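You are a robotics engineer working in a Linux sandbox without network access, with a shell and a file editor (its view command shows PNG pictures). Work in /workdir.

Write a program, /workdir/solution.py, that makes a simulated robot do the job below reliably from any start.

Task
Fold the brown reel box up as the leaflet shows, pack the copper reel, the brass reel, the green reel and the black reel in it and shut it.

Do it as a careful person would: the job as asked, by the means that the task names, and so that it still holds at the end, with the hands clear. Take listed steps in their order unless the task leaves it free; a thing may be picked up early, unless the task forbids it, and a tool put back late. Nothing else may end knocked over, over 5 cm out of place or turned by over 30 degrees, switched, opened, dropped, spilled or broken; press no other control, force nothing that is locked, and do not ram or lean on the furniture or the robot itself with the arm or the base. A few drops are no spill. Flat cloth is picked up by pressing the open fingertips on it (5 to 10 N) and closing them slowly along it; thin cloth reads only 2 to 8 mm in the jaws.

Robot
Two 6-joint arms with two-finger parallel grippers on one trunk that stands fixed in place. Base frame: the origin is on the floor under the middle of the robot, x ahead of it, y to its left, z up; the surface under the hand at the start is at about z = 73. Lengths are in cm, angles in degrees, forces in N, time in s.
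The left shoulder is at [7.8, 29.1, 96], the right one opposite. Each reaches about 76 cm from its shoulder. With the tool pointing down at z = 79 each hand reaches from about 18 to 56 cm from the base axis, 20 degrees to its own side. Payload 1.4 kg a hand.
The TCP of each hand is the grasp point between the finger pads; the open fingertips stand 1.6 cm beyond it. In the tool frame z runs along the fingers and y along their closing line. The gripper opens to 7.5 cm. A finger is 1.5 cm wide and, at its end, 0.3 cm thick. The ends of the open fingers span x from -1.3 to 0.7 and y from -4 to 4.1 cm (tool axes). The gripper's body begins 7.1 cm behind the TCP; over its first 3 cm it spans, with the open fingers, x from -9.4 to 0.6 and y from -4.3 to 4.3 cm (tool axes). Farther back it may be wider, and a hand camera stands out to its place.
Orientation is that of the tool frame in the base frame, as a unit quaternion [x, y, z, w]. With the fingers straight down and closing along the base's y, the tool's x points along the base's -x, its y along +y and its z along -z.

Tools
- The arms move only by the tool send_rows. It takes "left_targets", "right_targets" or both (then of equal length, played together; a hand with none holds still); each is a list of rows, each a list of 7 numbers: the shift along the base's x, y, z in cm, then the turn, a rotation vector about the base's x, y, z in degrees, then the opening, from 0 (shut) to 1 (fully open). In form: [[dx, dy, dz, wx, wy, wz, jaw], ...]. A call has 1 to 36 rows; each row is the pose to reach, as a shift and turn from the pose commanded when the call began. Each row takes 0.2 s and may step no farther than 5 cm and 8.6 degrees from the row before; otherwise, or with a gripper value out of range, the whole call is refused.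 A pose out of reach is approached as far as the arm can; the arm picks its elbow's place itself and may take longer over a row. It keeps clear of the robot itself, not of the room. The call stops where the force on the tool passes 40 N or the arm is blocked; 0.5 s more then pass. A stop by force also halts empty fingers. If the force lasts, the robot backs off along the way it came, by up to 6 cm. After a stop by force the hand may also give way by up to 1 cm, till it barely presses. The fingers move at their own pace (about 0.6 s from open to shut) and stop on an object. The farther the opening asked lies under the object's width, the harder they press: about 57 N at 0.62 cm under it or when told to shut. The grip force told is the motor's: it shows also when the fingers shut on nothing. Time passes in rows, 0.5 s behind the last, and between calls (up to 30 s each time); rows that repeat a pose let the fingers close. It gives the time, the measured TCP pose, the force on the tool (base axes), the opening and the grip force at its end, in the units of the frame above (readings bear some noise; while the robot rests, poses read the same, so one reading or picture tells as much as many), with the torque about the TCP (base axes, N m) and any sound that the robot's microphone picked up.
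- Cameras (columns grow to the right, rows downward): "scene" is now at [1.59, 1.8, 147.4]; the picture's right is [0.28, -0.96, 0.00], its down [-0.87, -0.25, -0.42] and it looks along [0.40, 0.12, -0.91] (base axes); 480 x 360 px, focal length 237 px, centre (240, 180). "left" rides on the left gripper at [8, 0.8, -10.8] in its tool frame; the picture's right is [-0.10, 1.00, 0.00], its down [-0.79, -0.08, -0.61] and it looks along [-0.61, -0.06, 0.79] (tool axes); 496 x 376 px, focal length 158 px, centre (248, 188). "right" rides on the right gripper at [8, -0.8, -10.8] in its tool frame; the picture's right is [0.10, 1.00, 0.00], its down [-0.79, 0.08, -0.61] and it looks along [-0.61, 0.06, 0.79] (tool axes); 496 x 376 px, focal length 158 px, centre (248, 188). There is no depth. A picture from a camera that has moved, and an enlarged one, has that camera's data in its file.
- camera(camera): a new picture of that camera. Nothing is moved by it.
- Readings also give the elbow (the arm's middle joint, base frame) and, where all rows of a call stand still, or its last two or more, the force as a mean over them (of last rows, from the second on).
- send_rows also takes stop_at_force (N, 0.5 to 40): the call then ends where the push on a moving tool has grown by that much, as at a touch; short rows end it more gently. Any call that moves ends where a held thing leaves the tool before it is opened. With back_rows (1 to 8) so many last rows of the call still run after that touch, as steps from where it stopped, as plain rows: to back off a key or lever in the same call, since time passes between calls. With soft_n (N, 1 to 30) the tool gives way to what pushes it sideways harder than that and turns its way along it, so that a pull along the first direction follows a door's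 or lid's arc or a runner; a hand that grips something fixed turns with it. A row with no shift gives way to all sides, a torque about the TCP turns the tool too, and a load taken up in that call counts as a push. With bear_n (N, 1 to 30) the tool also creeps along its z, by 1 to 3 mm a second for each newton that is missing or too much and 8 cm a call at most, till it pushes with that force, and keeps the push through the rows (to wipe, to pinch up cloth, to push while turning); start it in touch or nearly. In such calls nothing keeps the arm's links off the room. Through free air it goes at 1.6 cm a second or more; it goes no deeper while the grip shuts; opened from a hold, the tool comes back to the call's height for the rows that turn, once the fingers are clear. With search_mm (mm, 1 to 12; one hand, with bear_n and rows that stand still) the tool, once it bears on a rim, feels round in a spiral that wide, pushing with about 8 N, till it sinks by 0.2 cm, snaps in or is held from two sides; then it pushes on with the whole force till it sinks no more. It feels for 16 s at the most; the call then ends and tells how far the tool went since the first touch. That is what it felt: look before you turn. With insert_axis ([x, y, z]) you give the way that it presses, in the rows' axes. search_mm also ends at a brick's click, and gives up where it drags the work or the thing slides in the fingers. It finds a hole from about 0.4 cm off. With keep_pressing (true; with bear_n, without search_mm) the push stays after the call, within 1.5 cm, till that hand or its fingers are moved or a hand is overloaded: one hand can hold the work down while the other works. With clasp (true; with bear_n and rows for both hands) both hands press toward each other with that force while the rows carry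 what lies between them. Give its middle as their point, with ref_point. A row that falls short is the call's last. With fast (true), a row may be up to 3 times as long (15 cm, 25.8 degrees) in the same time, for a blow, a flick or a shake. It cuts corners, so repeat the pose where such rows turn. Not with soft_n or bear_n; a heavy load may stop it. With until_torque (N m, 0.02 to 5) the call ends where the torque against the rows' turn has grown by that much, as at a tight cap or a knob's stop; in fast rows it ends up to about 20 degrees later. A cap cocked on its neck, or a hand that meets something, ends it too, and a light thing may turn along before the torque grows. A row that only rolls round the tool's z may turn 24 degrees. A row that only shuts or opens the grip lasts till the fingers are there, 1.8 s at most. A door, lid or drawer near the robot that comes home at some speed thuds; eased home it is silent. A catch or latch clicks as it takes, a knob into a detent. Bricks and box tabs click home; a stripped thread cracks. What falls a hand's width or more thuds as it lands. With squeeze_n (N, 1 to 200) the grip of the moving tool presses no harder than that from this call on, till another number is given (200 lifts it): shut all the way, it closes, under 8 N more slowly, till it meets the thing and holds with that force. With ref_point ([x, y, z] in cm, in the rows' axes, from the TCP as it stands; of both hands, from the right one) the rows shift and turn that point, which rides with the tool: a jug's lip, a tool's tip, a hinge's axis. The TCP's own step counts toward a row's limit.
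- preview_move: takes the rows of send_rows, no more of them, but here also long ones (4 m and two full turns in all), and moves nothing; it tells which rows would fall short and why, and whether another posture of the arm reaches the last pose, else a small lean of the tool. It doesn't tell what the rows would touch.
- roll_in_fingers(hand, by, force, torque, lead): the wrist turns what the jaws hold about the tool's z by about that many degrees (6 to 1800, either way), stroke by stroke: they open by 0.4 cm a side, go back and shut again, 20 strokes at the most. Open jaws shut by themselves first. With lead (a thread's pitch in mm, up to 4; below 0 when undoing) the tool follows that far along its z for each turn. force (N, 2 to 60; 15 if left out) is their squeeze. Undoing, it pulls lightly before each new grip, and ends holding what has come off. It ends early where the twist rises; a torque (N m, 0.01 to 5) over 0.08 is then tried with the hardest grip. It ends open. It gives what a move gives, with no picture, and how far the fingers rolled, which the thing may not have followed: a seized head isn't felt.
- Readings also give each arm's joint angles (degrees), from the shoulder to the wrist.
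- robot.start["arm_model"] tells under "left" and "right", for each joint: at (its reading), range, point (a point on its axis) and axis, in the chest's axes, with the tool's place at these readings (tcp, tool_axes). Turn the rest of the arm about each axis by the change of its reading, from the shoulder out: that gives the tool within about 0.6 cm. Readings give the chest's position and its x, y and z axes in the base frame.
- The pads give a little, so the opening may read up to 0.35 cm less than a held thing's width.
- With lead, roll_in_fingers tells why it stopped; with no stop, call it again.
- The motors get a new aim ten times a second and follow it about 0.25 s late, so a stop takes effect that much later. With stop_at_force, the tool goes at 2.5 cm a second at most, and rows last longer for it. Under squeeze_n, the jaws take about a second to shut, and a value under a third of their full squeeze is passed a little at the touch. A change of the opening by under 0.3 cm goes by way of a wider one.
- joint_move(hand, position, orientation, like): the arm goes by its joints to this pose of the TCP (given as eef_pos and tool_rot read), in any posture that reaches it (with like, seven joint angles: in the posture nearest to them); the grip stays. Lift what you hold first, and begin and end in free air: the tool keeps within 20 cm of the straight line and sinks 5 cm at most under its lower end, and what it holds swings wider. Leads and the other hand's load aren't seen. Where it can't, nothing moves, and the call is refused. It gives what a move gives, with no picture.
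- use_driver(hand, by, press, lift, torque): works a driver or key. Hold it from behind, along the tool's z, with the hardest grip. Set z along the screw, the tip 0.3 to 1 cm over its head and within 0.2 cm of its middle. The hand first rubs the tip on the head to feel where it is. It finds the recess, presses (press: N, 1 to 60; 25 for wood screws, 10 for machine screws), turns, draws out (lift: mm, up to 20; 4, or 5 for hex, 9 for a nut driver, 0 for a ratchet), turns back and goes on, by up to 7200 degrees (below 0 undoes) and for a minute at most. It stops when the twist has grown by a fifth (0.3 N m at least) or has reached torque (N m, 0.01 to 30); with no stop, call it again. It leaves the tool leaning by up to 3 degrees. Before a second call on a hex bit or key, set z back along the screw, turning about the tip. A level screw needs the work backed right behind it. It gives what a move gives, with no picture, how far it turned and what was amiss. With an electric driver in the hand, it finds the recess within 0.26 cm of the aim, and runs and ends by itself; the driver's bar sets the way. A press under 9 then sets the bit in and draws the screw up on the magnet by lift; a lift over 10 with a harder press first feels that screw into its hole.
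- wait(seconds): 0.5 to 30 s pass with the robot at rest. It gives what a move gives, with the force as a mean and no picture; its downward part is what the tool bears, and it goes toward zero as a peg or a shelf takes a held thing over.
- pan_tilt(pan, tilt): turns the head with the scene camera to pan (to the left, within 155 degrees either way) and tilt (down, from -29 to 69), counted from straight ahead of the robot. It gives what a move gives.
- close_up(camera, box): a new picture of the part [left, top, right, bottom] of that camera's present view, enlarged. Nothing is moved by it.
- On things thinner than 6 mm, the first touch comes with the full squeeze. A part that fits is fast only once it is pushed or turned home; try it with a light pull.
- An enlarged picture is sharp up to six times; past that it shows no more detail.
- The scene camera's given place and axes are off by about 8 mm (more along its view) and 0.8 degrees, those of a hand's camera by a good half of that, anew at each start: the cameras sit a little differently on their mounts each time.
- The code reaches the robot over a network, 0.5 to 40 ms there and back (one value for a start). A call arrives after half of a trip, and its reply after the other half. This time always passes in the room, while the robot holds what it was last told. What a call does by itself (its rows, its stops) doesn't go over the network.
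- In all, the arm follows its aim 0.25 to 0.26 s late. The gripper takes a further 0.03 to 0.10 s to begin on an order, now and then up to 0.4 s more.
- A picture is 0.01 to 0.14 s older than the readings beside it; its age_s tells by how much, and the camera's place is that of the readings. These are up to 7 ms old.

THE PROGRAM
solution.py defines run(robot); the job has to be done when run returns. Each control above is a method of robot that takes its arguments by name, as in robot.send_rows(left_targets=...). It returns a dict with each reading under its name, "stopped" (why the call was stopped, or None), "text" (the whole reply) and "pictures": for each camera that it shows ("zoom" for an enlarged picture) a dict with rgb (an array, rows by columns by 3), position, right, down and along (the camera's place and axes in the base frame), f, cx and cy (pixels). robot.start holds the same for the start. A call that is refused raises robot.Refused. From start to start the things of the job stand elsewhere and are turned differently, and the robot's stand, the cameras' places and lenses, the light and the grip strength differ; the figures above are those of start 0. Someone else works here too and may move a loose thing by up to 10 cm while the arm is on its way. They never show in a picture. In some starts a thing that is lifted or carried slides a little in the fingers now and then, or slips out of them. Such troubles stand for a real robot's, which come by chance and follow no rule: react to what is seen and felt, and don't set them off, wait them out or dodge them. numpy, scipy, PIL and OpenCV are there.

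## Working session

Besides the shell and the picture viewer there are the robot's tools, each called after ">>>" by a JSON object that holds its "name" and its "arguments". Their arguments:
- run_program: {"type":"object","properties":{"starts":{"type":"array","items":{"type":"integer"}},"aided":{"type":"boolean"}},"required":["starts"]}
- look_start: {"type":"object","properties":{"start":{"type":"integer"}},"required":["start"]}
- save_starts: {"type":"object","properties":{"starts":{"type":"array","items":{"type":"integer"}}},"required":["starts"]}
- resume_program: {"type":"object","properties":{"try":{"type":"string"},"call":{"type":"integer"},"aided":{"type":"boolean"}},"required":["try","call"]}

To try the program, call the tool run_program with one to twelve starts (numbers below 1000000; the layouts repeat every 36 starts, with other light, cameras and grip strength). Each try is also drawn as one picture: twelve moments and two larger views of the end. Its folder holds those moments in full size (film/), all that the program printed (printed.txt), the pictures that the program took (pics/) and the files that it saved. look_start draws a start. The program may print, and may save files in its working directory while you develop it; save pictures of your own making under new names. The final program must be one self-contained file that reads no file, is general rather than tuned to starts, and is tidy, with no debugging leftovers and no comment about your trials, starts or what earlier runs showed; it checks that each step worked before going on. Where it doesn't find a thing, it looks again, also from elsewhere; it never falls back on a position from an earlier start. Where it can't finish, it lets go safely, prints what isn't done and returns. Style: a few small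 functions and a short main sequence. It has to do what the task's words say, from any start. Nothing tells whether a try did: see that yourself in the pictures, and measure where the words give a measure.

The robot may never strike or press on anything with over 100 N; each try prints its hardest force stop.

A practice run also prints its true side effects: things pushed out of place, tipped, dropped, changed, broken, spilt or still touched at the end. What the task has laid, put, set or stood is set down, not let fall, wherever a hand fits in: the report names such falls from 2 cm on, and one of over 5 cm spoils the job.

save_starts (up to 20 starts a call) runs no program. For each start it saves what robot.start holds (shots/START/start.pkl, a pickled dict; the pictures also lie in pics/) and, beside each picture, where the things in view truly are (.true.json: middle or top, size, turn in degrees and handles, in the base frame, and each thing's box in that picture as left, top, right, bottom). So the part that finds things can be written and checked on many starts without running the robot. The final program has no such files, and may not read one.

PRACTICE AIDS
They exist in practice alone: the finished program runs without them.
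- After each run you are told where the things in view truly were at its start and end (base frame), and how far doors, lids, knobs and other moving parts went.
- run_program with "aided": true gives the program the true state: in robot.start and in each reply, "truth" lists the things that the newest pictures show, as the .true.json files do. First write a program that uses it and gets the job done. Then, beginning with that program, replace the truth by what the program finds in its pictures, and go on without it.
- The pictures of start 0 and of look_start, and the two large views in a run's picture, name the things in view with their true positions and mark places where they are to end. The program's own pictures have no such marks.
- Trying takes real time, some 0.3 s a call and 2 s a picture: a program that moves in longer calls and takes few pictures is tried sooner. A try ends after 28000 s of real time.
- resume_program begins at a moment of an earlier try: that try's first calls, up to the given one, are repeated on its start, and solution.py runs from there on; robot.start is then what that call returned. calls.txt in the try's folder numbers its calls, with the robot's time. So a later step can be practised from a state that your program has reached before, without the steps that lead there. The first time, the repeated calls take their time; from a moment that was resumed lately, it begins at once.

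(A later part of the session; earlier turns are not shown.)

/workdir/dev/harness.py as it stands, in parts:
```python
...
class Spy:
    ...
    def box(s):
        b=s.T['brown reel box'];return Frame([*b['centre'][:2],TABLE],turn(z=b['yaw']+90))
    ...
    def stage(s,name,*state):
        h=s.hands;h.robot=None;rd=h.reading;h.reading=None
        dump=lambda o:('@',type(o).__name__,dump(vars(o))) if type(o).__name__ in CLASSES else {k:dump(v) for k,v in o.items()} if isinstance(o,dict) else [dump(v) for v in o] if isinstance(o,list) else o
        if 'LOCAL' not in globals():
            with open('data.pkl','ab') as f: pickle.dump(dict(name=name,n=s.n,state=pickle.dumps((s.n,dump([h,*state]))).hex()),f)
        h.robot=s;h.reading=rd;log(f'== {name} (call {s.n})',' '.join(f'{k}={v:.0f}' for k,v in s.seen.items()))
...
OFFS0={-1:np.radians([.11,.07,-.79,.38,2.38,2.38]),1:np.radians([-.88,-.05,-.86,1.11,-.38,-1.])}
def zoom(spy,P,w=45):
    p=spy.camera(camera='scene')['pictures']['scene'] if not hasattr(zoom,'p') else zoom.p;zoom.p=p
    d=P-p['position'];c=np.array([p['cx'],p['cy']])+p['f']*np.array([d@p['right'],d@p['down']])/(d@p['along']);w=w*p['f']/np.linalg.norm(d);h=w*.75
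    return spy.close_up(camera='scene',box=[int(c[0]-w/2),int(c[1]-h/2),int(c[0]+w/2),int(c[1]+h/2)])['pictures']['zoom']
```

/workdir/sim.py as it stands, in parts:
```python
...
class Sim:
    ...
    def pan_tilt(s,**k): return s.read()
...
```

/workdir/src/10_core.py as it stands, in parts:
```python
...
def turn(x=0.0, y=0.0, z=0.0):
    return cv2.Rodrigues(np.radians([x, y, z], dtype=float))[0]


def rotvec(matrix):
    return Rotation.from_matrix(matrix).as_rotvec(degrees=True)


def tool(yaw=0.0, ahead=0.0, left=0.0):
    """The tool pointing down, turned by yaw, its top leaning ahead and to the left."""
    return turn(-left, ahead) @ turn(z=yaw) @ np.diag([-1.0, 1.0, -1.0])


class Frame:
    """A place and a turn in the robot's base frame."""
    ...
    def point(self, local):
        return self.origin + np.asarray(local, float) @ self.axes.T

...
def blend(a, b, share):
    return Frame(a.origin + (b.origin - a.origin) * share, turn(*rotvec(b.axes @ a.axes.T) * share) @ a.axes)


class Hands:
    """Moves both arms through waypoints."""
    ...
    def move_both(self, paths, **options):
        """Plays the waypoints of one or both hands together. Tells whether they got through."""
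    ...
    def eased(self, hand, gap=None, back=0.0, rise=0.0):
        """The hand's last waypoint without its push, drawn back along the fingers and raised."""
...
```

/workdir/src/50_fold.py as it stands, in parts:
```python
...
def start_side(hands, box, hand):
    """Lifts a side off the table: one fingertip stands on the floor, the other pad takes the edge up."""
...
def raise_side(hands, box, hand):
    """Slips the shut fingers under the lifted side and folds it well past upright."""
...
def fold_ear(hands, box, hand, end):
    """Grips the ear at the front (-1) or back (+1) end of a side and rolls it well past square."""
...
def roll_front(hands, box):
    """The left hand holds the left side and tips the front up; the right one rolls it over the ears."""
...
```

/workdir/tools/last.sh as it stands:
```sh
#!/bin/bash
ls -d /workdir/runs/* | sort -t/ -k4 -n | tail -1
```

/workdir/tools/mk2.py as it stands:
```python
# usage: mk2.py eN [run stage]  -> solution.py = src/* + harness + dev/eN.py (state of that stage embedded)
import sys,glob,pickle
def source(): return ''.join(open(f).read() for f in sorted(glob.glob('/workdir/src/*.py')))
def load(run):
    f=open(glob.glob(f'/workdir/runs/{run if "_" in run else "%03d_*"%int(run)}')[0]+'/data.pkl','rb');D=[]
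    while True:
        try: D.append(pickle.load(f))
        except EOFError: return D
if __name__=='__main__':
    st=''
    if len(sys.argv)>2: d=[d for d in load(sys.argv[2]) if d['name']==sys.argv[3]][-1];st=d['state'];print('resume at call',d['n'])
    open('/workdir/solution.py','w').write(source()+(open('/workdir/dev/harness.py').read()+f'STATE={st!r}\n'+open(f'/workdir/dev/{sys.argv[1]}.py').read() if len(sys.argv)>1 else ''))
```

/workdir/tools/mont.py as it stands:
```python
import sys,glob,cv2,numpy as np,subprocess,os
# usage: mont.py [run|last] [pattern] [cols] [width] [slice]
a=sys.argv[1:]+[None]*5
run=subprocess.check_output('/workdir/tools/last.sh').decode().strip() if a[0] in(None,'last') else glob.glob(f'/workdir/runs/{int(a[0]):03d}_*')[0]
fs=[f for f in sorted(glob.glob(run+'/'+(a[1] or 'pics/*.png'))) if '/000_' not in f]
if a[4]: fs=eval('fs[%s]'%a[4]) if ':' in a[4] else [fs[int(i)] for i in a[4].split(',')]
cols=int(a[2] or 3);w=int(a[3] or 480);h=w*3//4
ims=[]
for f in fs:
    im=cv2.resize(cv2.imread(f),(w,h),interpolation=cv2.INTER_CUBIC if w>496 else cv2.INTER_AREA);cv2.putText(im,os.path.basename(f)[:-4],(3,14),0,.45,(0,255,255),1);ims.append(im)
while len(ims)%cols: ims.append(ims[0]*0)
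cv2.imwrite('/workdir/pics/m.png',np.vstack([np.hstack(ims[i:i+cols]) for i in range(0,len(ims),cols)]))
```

View /workdir/pics/leaf.png

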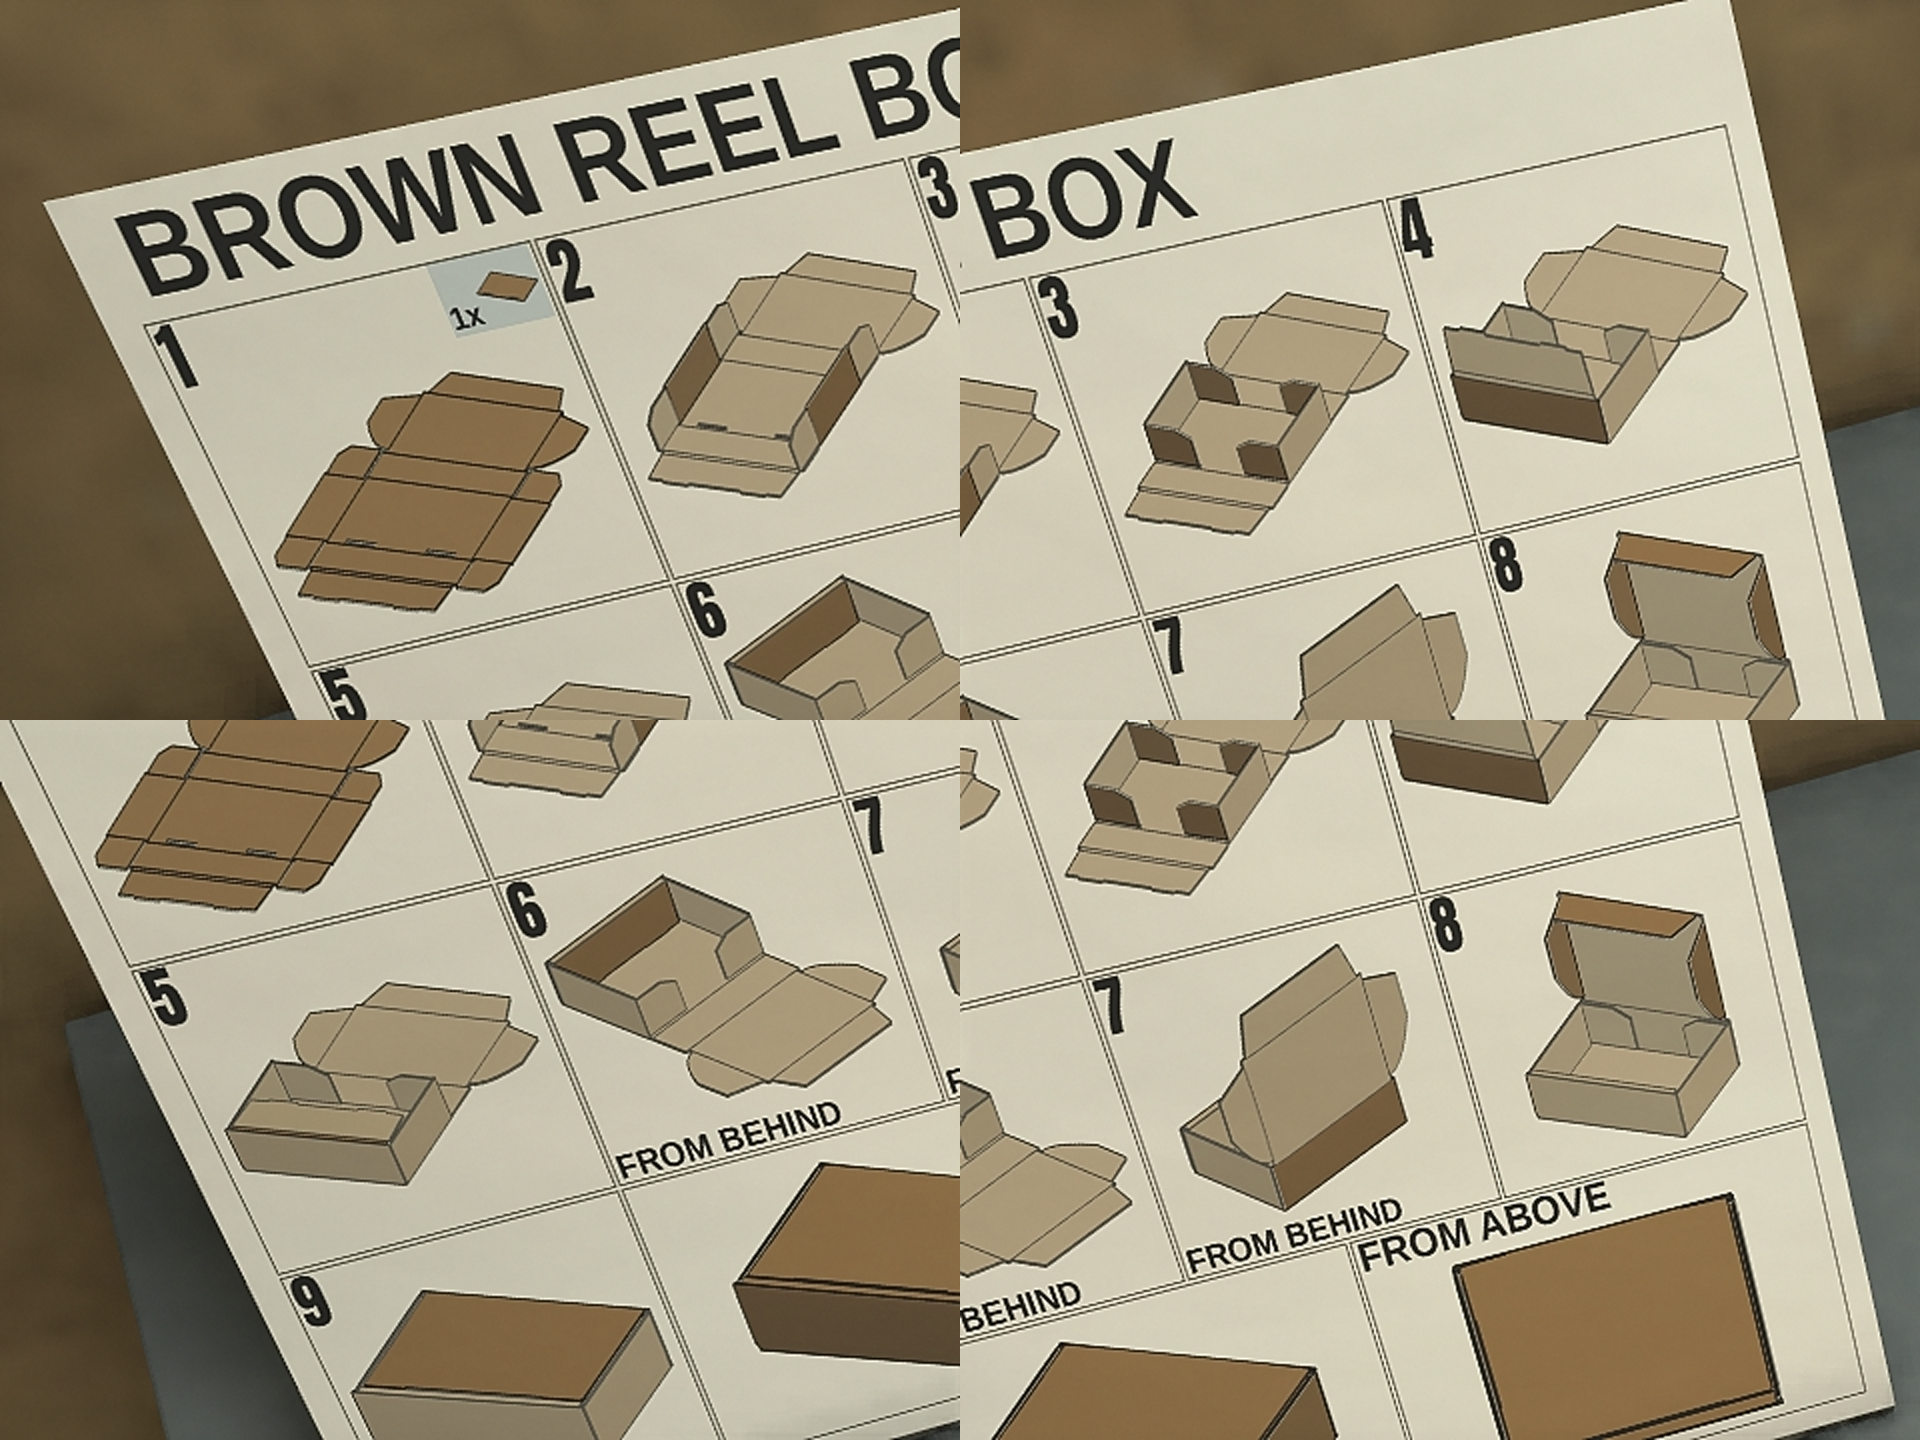

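View /workdir/pics/blank.png

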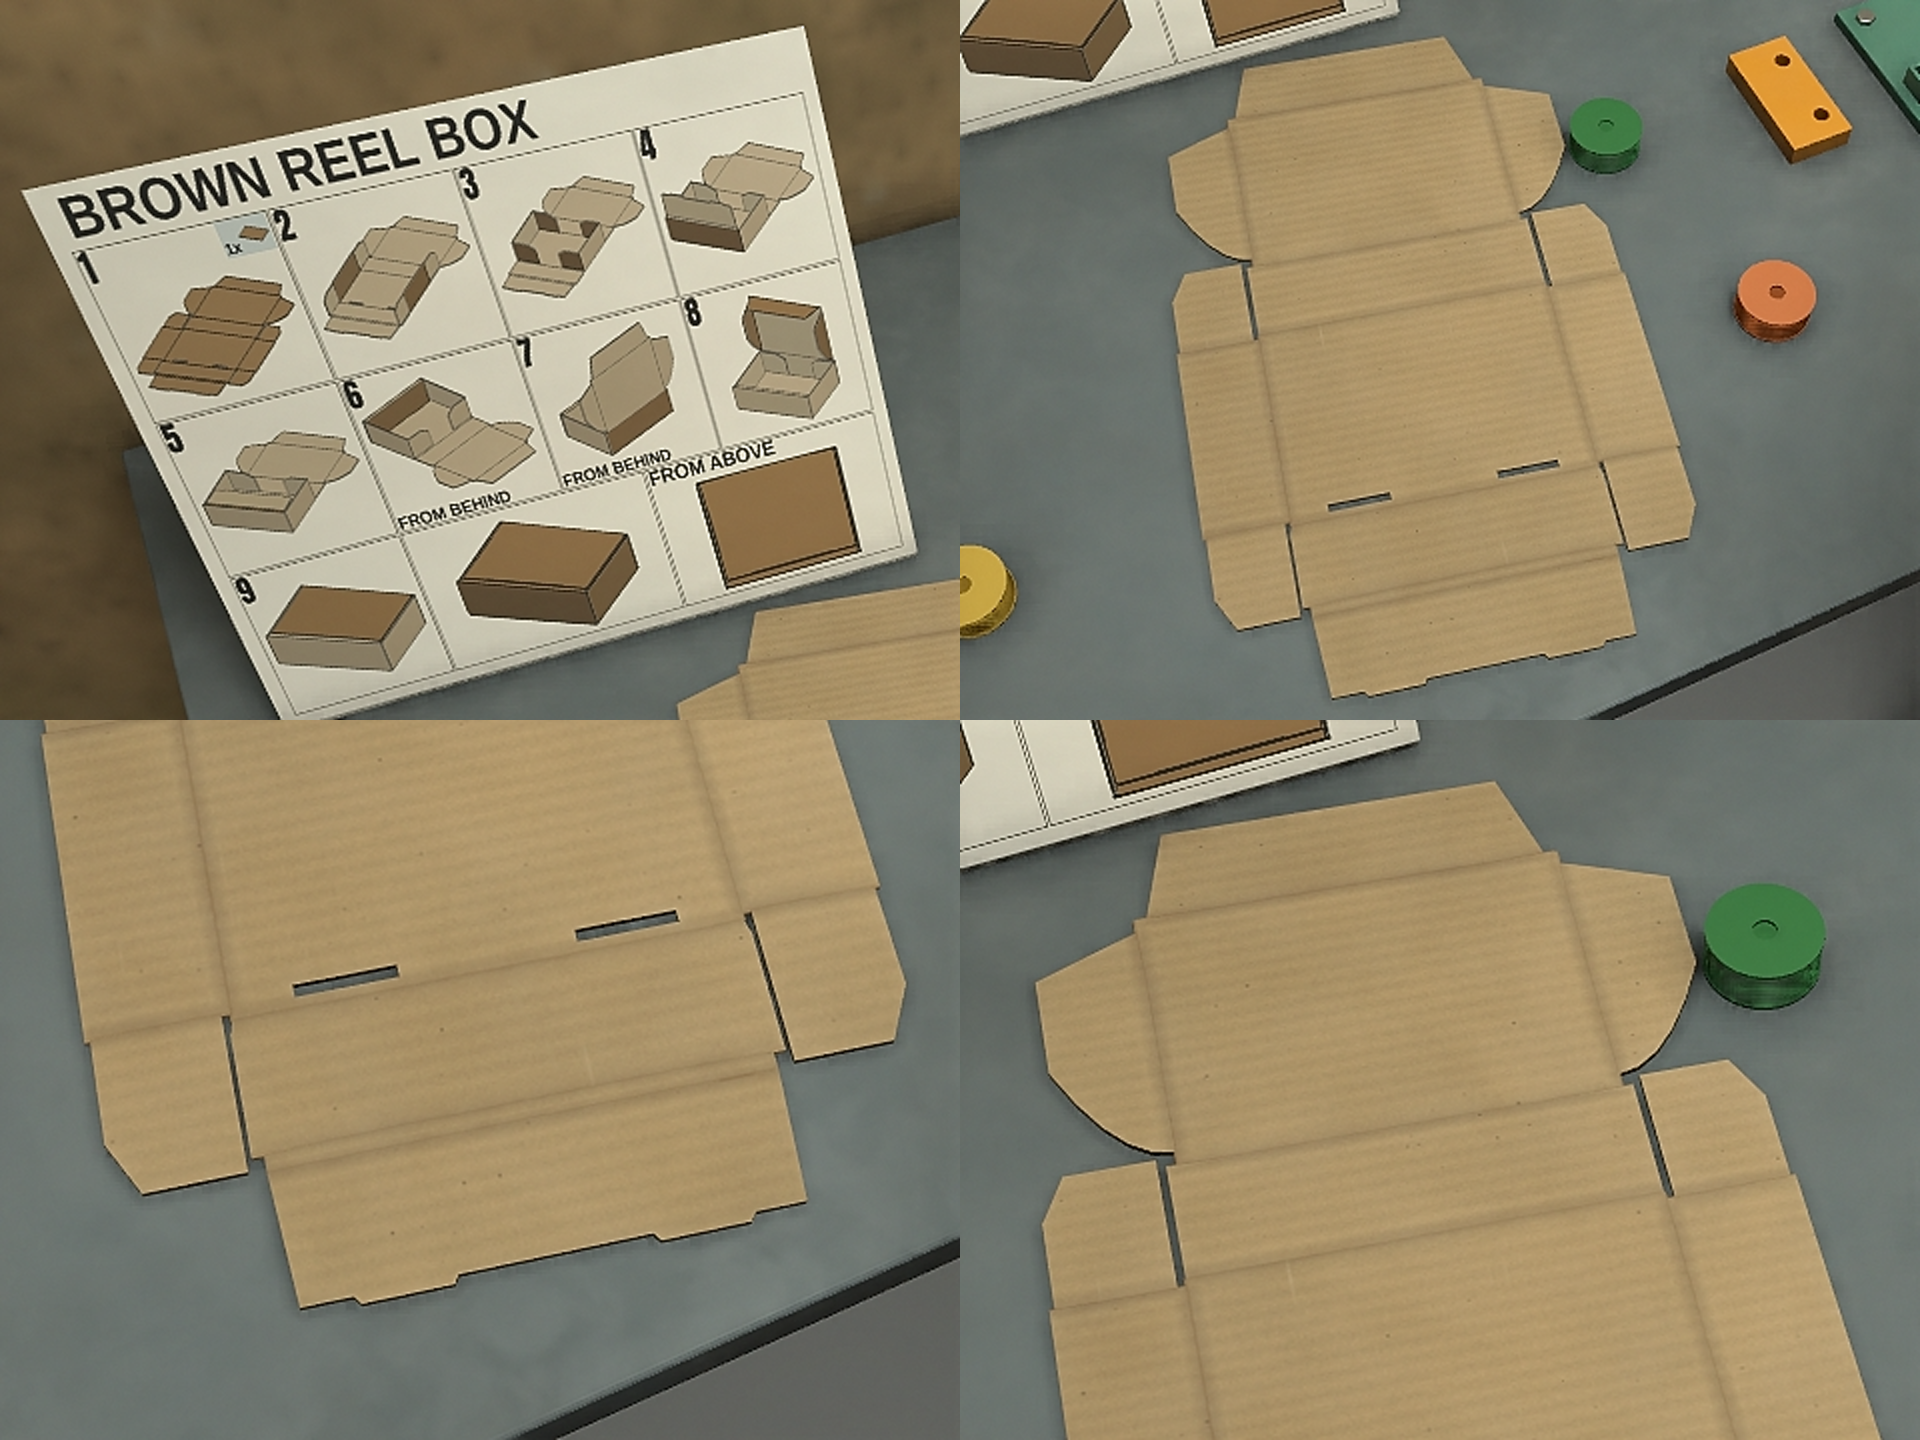

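```bash
cd /workdir && cat > src/40_place.py <<'EOF'


# ---------------------------------------------------------------- making room

def heading(box):
    return np.degrees(np.arctan2(box.axes[1, 0], box.axes[0, 0]))


def slide_blank(hands, box, goal):
    """Both hands press their fingertips on the flat blank and slide it to the goal."""
    swing = rotvec(goal.axes @ box.axes.T)[2]
    across = turn(z=-heading(box) - swing / 2) @ [0, 11.7, 0]

    def at(hand, share, height, down=0.0, pull=0.0, pace=4.5):
        spot = across * hand + [0, 0, height]
        way = blend(box, goal, share + 0.01).point(spot) - blend(box, goal, share).point(spot)
        push = pull * way / np.linalg.norm(way) - [0, 0, down]
        return Frame(blend(box, goal, share).point(spot)).key([0, 0, 0], tool(0, 0, 8 * hand), push=push, pace=pace)

    hands.move_both({hand: [at(hand, 0, 6), at(hand, 0, 1.3), at(hand, 0, CARD, 3, pace=0.35), at(hand, 0, CARD, 9),
                            *[at(hand, share, CARD, 9, 4.5, 1.5) for share in np.linspace(0, 1, 5)],
                            at(hand, 1, CARD, 6), at(hand, 1, CARD), at(hand, 1, 6)] for hand in HANDS})
EOF
cat > dev/e1.py <<'EOF'
def run(robot):
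    spy=Spy(robot);H=spy.hands=Hands(spy)
    for h in HANDS: H.arms[h].offsets=OFFS0[h]
    spy.pan_tilt(pan=0,tilt=65)
    slide_blank(H,spy.box(),Frame([33,2,TABLE]));zoom(spy,spy.box().point([4,0,0]),60);spy.stage('placed')
    for h in(1,-1):
        start_side(H,spy.box(),h);raise_side(H,spy.box(),h)
        for e in(-1,1): fold_ear(H,spy.box(),h,e)
        H.move_both({-h:[H.eased(-h),H.eased(-h,back=8)],h:[H.eased(h,rise=3),spy.box().key([0,h*16,10])]})
        zoom(spy,spy.box().point([0,0,0]));spy.stage('side%d'%h)
    spy.split=6
    roll_front(H,spy.box());zoom(spy,spy.box().point([0,0,0]));spy.stage('front')
EOF
python3 tools/mk2.py e1
```

```text
(no output)
```

>>> {"name": "run_program", "arguments": {"starts": [0], "aided": true}}

```text
start 0: the program ran to its end; ended at 155 s after 60 calls; force stops 1, the hardest at 40 N; side effects: reel box right front ear is still touched; picture: runs/030_start0/film.png
truly, at the start (base frame, cm): brown reel box middle [38.1, 4.8, 73.1], turned -96.0 degrees; copper reel middle [19.8, -11.7, 74.0], turned -4.0 degrees; brown reel box inside top [38.3, 4.8, 73.3], turned -96.0 degrees; brass reel middle [21.8, 30.1, 74.0], turned -62.0 degrees; green reel middle [32.0, -16.0, 74.0], turned -86.0 degrees; black reel middle [53.9, 26.8, 74.0], turned -71.0 degrees; brown reel box right side middle [36.9, -6.9, 73.1], turned to 0.0 degrees (shut 90.0, open 0.0); brown reel box right front ear middle [27.7, -5.9, 73.1], turned to -0.0 degrees (shut 90.0, open 0.0); brown reel box right back ear middle [46.0, -7.8, 73.1], turned to 0.0 degrees (shut 90.0, open 0.0); brown reel box front wall middle [28.9, 5.7, 73.1], turned to -0.0 degrees (shut 90.0, open 0.0); brown reel box left front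 ear middle [30.1, 17.4, 73.1], turned to -0.0 degrees (shut 90.0, open 0.0); brown reel box wall top middle [26.1, 6.0, 73.1], turned to -0.0 degrees (shut 90.0, open 0.0); brown reel box inner wall middle [23.2, 6.3, 73.1], turned to -0.0 degrees (shut 90.0, open 0.0); brown reel box left side middle [39.3, 16.4, 73.1], turned to 0.0 degrees (shut 90.0, open 0.0); brown reel box back wall middle [47.3, 3.8, 73.1], turned to -0.0 degrees (shut 90.0, open 0.0); brown reel box right lid wing middle [55.1, -7.7, 73.1], turned to 0.0 degrees (shut 90.0, open 0.0)
truly, at the end (base frame, cm): brown reel box middle [33.2, 0.4, 73.2], turned -93.0 degrees; copper reel middle [19.0, -12.8, 74.0], turned -3.0 degrees; brown reel box inside top [33.4, 0.4, 73.3], turned -93.0 degrees; brass reel middle [21.8, 30.1, 74.0], turned -62.0 degrees; green reel middle [31.9, -16.5, 74.0], turned -84.0 degrees; black reel middle [53.9, 26.8, 74.0], turned -71.0 degrees; brown reel box right front ear middle [26.4, -6.0, 76.2], turned to 85.2 degrees (shut 90.0, open 0.0); brown reel box front wall middle [24.0, 0.8, 73.2], turned to 0.6 degrees (shut 90.0, open 0.0); brown reel box wall top middle [21.1, 1.0, 73.2], turned to -0.1 degrees (shut 90.0, open 0.0); brown reel box left side middle [33.7, 10.4, 75.6], turned to 70.1 degrees (shut 90.0, open 0.0); brown reel box left back ear middle [40.0, 7.4, 76.5], turned to 89.5 degrees (shut 90.0, open 0.0); brown reel box right side middle [32.8, -9.2, 75.7], turned to 79.5 degrees (shut 90.0, open 0.0); brown reel box inner wall middle [18.3, 1.1, 73.3], turned to -0.0 degrees (shut 90.0, open 0.0); brown reel box left front ear middle [26.6, 8.1, 76.5], turned to 75.3 degrees (shut 90.0, open 0.0); brown reel box right back ear middle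 [39.3, -6.7, 76.2], turned to 89.3 degrees (shut 90.0, open 0.0); brown reel box back wall middle [42.5, -0.1, 73.1], turned to 0.1 degrees (shut 90.0, open 0.0)
truly, parts that move: brown reel box right side turns from 90 (shut) to 0 (open) degrees: 0 at the start, 0 to 142.8 on the way, 79.5 at the end; brown reel box right front ear turns from 90 (shut) to 0 (open) degrees: -0 at the start, -18.2 to 85.2 on the way, 85.2 at the end; brown reel box right back ear turns from 90 (shut) to 0 (open) degrees: 0 at the start, -18.1 to 153.4 on the way, 89.3 at the end; brown reel box front wall turns from 90 (shut) to 0 (open) degrees: -0 at the start, -0 to 0.8 on the way, 0.6 at the end; brown reel box left front ear turns from 90 (shut) to 0 (open) degrees: -0 at the start, -18.9 to 139 on the way, 75.3 at the end; brown reel box wall top turns from 90 (shut) to 0 (open) degrees: -0 at the start, -0.1 to -0 on the way, -0.1 at the end; brown reel box inner wall turns from 90 (shut) to 0 (open) degrees: -0 at the start, -0 to -0 on the way, -0 at the end; brown reel box left side turns from 90 (shut) to 0 (open) degrees: 0 at the start, 0 to 143.1 on the way, 70.1 at the end
```

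```bash
cd /workdir; cat $(tools/last.sh)/log.txt; python3 tools/mont.py last 'pics/*zoom*.png' 2 640
```

```text
#2 slide_blank t=7 box(33.3,2.2,0.1;-2/0) |l F2 w0.00 |r F2 w0.00 
== placed (call 4) 
#5 start_side t=12 box(33.3,2.6,0.0;-2/0) |l F20 w6.34/11 |r F2 w7.48 
#6 start_side t=16 box(33.4,2.2,0.1;-2/0) LS=10 |l e-0.3,0.8,-0.1 F21 w4.33 
#7 start_side t=17 LS=9 |l e-0.2,1.0,0.1 F3 w4.25 
#8 start_side t=18 box(33.5,1.5,0.0;-1/0) |l F2 w7.14 
#10 raise_side t=23 |l F1 w0.00 |r e-0.7,-0.4,-0.3 F23 w0.00 
#11 raise_side t=26 LS=140 LF=-10 LB=-10 |l e-0.1,0.8,0.1 F15 w0.00 
#12 raise_side(w) t=32 LS=143 LF=-19 LB=-19 
#13 raise_side t=34 LS=83 LF=-6 LB=-6 |l F2 w0.00 
#14 fold_ear t=38 |l e-0.5,2.3,0.2 F1 w5.01 >>left hand out of reach, approached as far as the arm can: row 21 (row 21: the arm would meet the robot's body; short by 0.4 cm and 0.0 degrees) 
#15 fold_ear t=43 LS=85 LF=139 |l e-0.1,-0.4,0.1 F4 w0.21/57 
#16 fold_ear(w) t=45 
#17 fold_ear t=47 LS=79 LF=76 |l F3 w3.02 
#18 fold_ear t=52 LS=88 LB=1 |l e-0.5,0.1,-0.4 F2 w0.23/56 
#19 fold_ear t=57 box(33.3,1.7,0.1;1/0) LB=154 |l F5 w0.23/57 
#20 fold_ear(w) t=62 
#21 fold_ear t=65 LS=80 LB=90 |l e-0.4,0.5,-0.5 F2 w3.01 
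#22 run t=69 |l e-0.4,0.2,-0.3 F2 w0.01 |r F2 w0.00 
== side1 (call 23) LS=80 LF=76 LB=90
#24 start_side t=73 |l e-0.6,0.4,-0.2 F1 w7.49 |r F18 w6.04/16 
#25 start_side t=76 RS=10 |r F19 w4.51 
#26 start_side t=78 |r e0.0,-0.4,-0.0 F1 w4.43 
#27 start_side t=79 box(33.3,2.2,0.0;0/0) |r F3 w7.44 
#29 raise_side t=84 |l e-1.0,0.4,-0.2 F28 w0.00 |r F2 w0.02 
#30 raise_side t=87 RS=140 RF=-9 RB=-9 |r e-0.2,-0.9,-0.1 F16 w0.02 
#31 raise_side(w) t=93 RS=143 RF=-18 RB=-18 
#32 raise_side t=95 RS=83 RF=-5 RB=-5 |r F3 w0.02 
#33 fold_ear t=100 |r e-0.5,-2.2,0.2 F1 w4.97 >>right hand out of reach, approached as far as the arm can: row 21 (row 21: the arm would meet the robot's body; short by 0.4 cm and 0.0 degrees) 
#34 fold_ear t=100 box(33.3,1.6,0.1;1/0) RF=38 |r e-5.6,-0.5,0.5 F3 w0.22/57 >>stopped in row 2 (left hand): the force on the tool passed its limit at 40 N (the readings are from after the stop); the commanded pose is now the measured one 
#35 fold_ear(w) t=102 
#36 fold_ear t=107 box(33.2,0.5,0.0;0/0) RS=81 LS=77 RF=56 |r e-0.6,-1.3,0.0 F2 w3.03 
#37 fold_ear t=112 RS=85 RB=-2 |r e-0.6,-0.6,-0.2 F1 w0.23/57 
#38 fold_ear t=117 box(32.7,0.1,0.0;-2/0) RS=89 LS=72 RB=153 |r e0.0,-0.9,0.0 F3 w0.23/58 
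#39 fold_ear(w) t=122 
#40 fold_ear t=125 RS=78 RB=90 |r e-0.5,-1.7,-0.2 F1 w3.01 
#41 run t=129 |l e2.0,-3.6,4.2 F2 w0.01 |r e-0.5,-1.4,-0.2 F2 w0.00 
== side-1 (call 42) LS=72 LF=76 LB=90 RS=78 RF=56 RB=90
#43 roll_front.6 t=131 |l F1 w1.78 |r F2 w0.00 
#44 roll_front.12 t=132 |l F1 w3.70 |r F2 w0.00 
#45 roll_front.18 t=135 |l e1.7,-3.5,4.0 F1 w0.00 |r e-0.9,-1.1,-0.1 F0 w0.00 
#46 roll_front.6 t=137 |l F3 w0.00 
#47 roll_front.12 t=138 |l e2.2,-3.4,3.3 F4 w0.00 
#48 roll_front.6 t=139 |r F3 w0.00 
#49 roll_front.12 t=140 |r e-0.6,-1.4,-0.4 F1 w0.00 
#50 roll_front.6 t=142 |l F2 w0.00 |r F2 w0.00 
#51 roll_front.12 t=144 |l F3 w0.00 |r F1 w0.00 
#52 roll_front.18 t=146 LS=70 |l e-5.4,0.3,0.3 F2 w0.00 |r e0.6,-1.0,0.2 F0 w0.00 
#53 roll_front.6 t=147 |r F1 w6.02 
#54 roll_front.12 t=148 |r F1 w7.05 >>right hand out of reach, approached as far as the arm can: row 3 (row 3: the arm would meet the robot's body; short by 0.5 cm and 0.0 degrees) >>stopped in row 3 (right hand): the arm was blocked (arm near the robot's body); the commanded pose is now the measured one 
#55 roll_front.6 t=150 box(33.1,0.3,0.1;-2/0) RF=81 |r F1 w1.01 
#56 roll_front.12 t=152 RF=85 |r e0.3,0.4,0.3 F2 w0.18/57 
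#57 roll_front.6 t=153 |l e0.9,-3.6,3.2 F1 w0.00 
#58 roll_front.6 t=154 |l e1.4,-3.5,4.0 F2 w2.48 
== front (call 60) LS=70 LF=76 LB=90 RS=78 RF=85 RB=90
```

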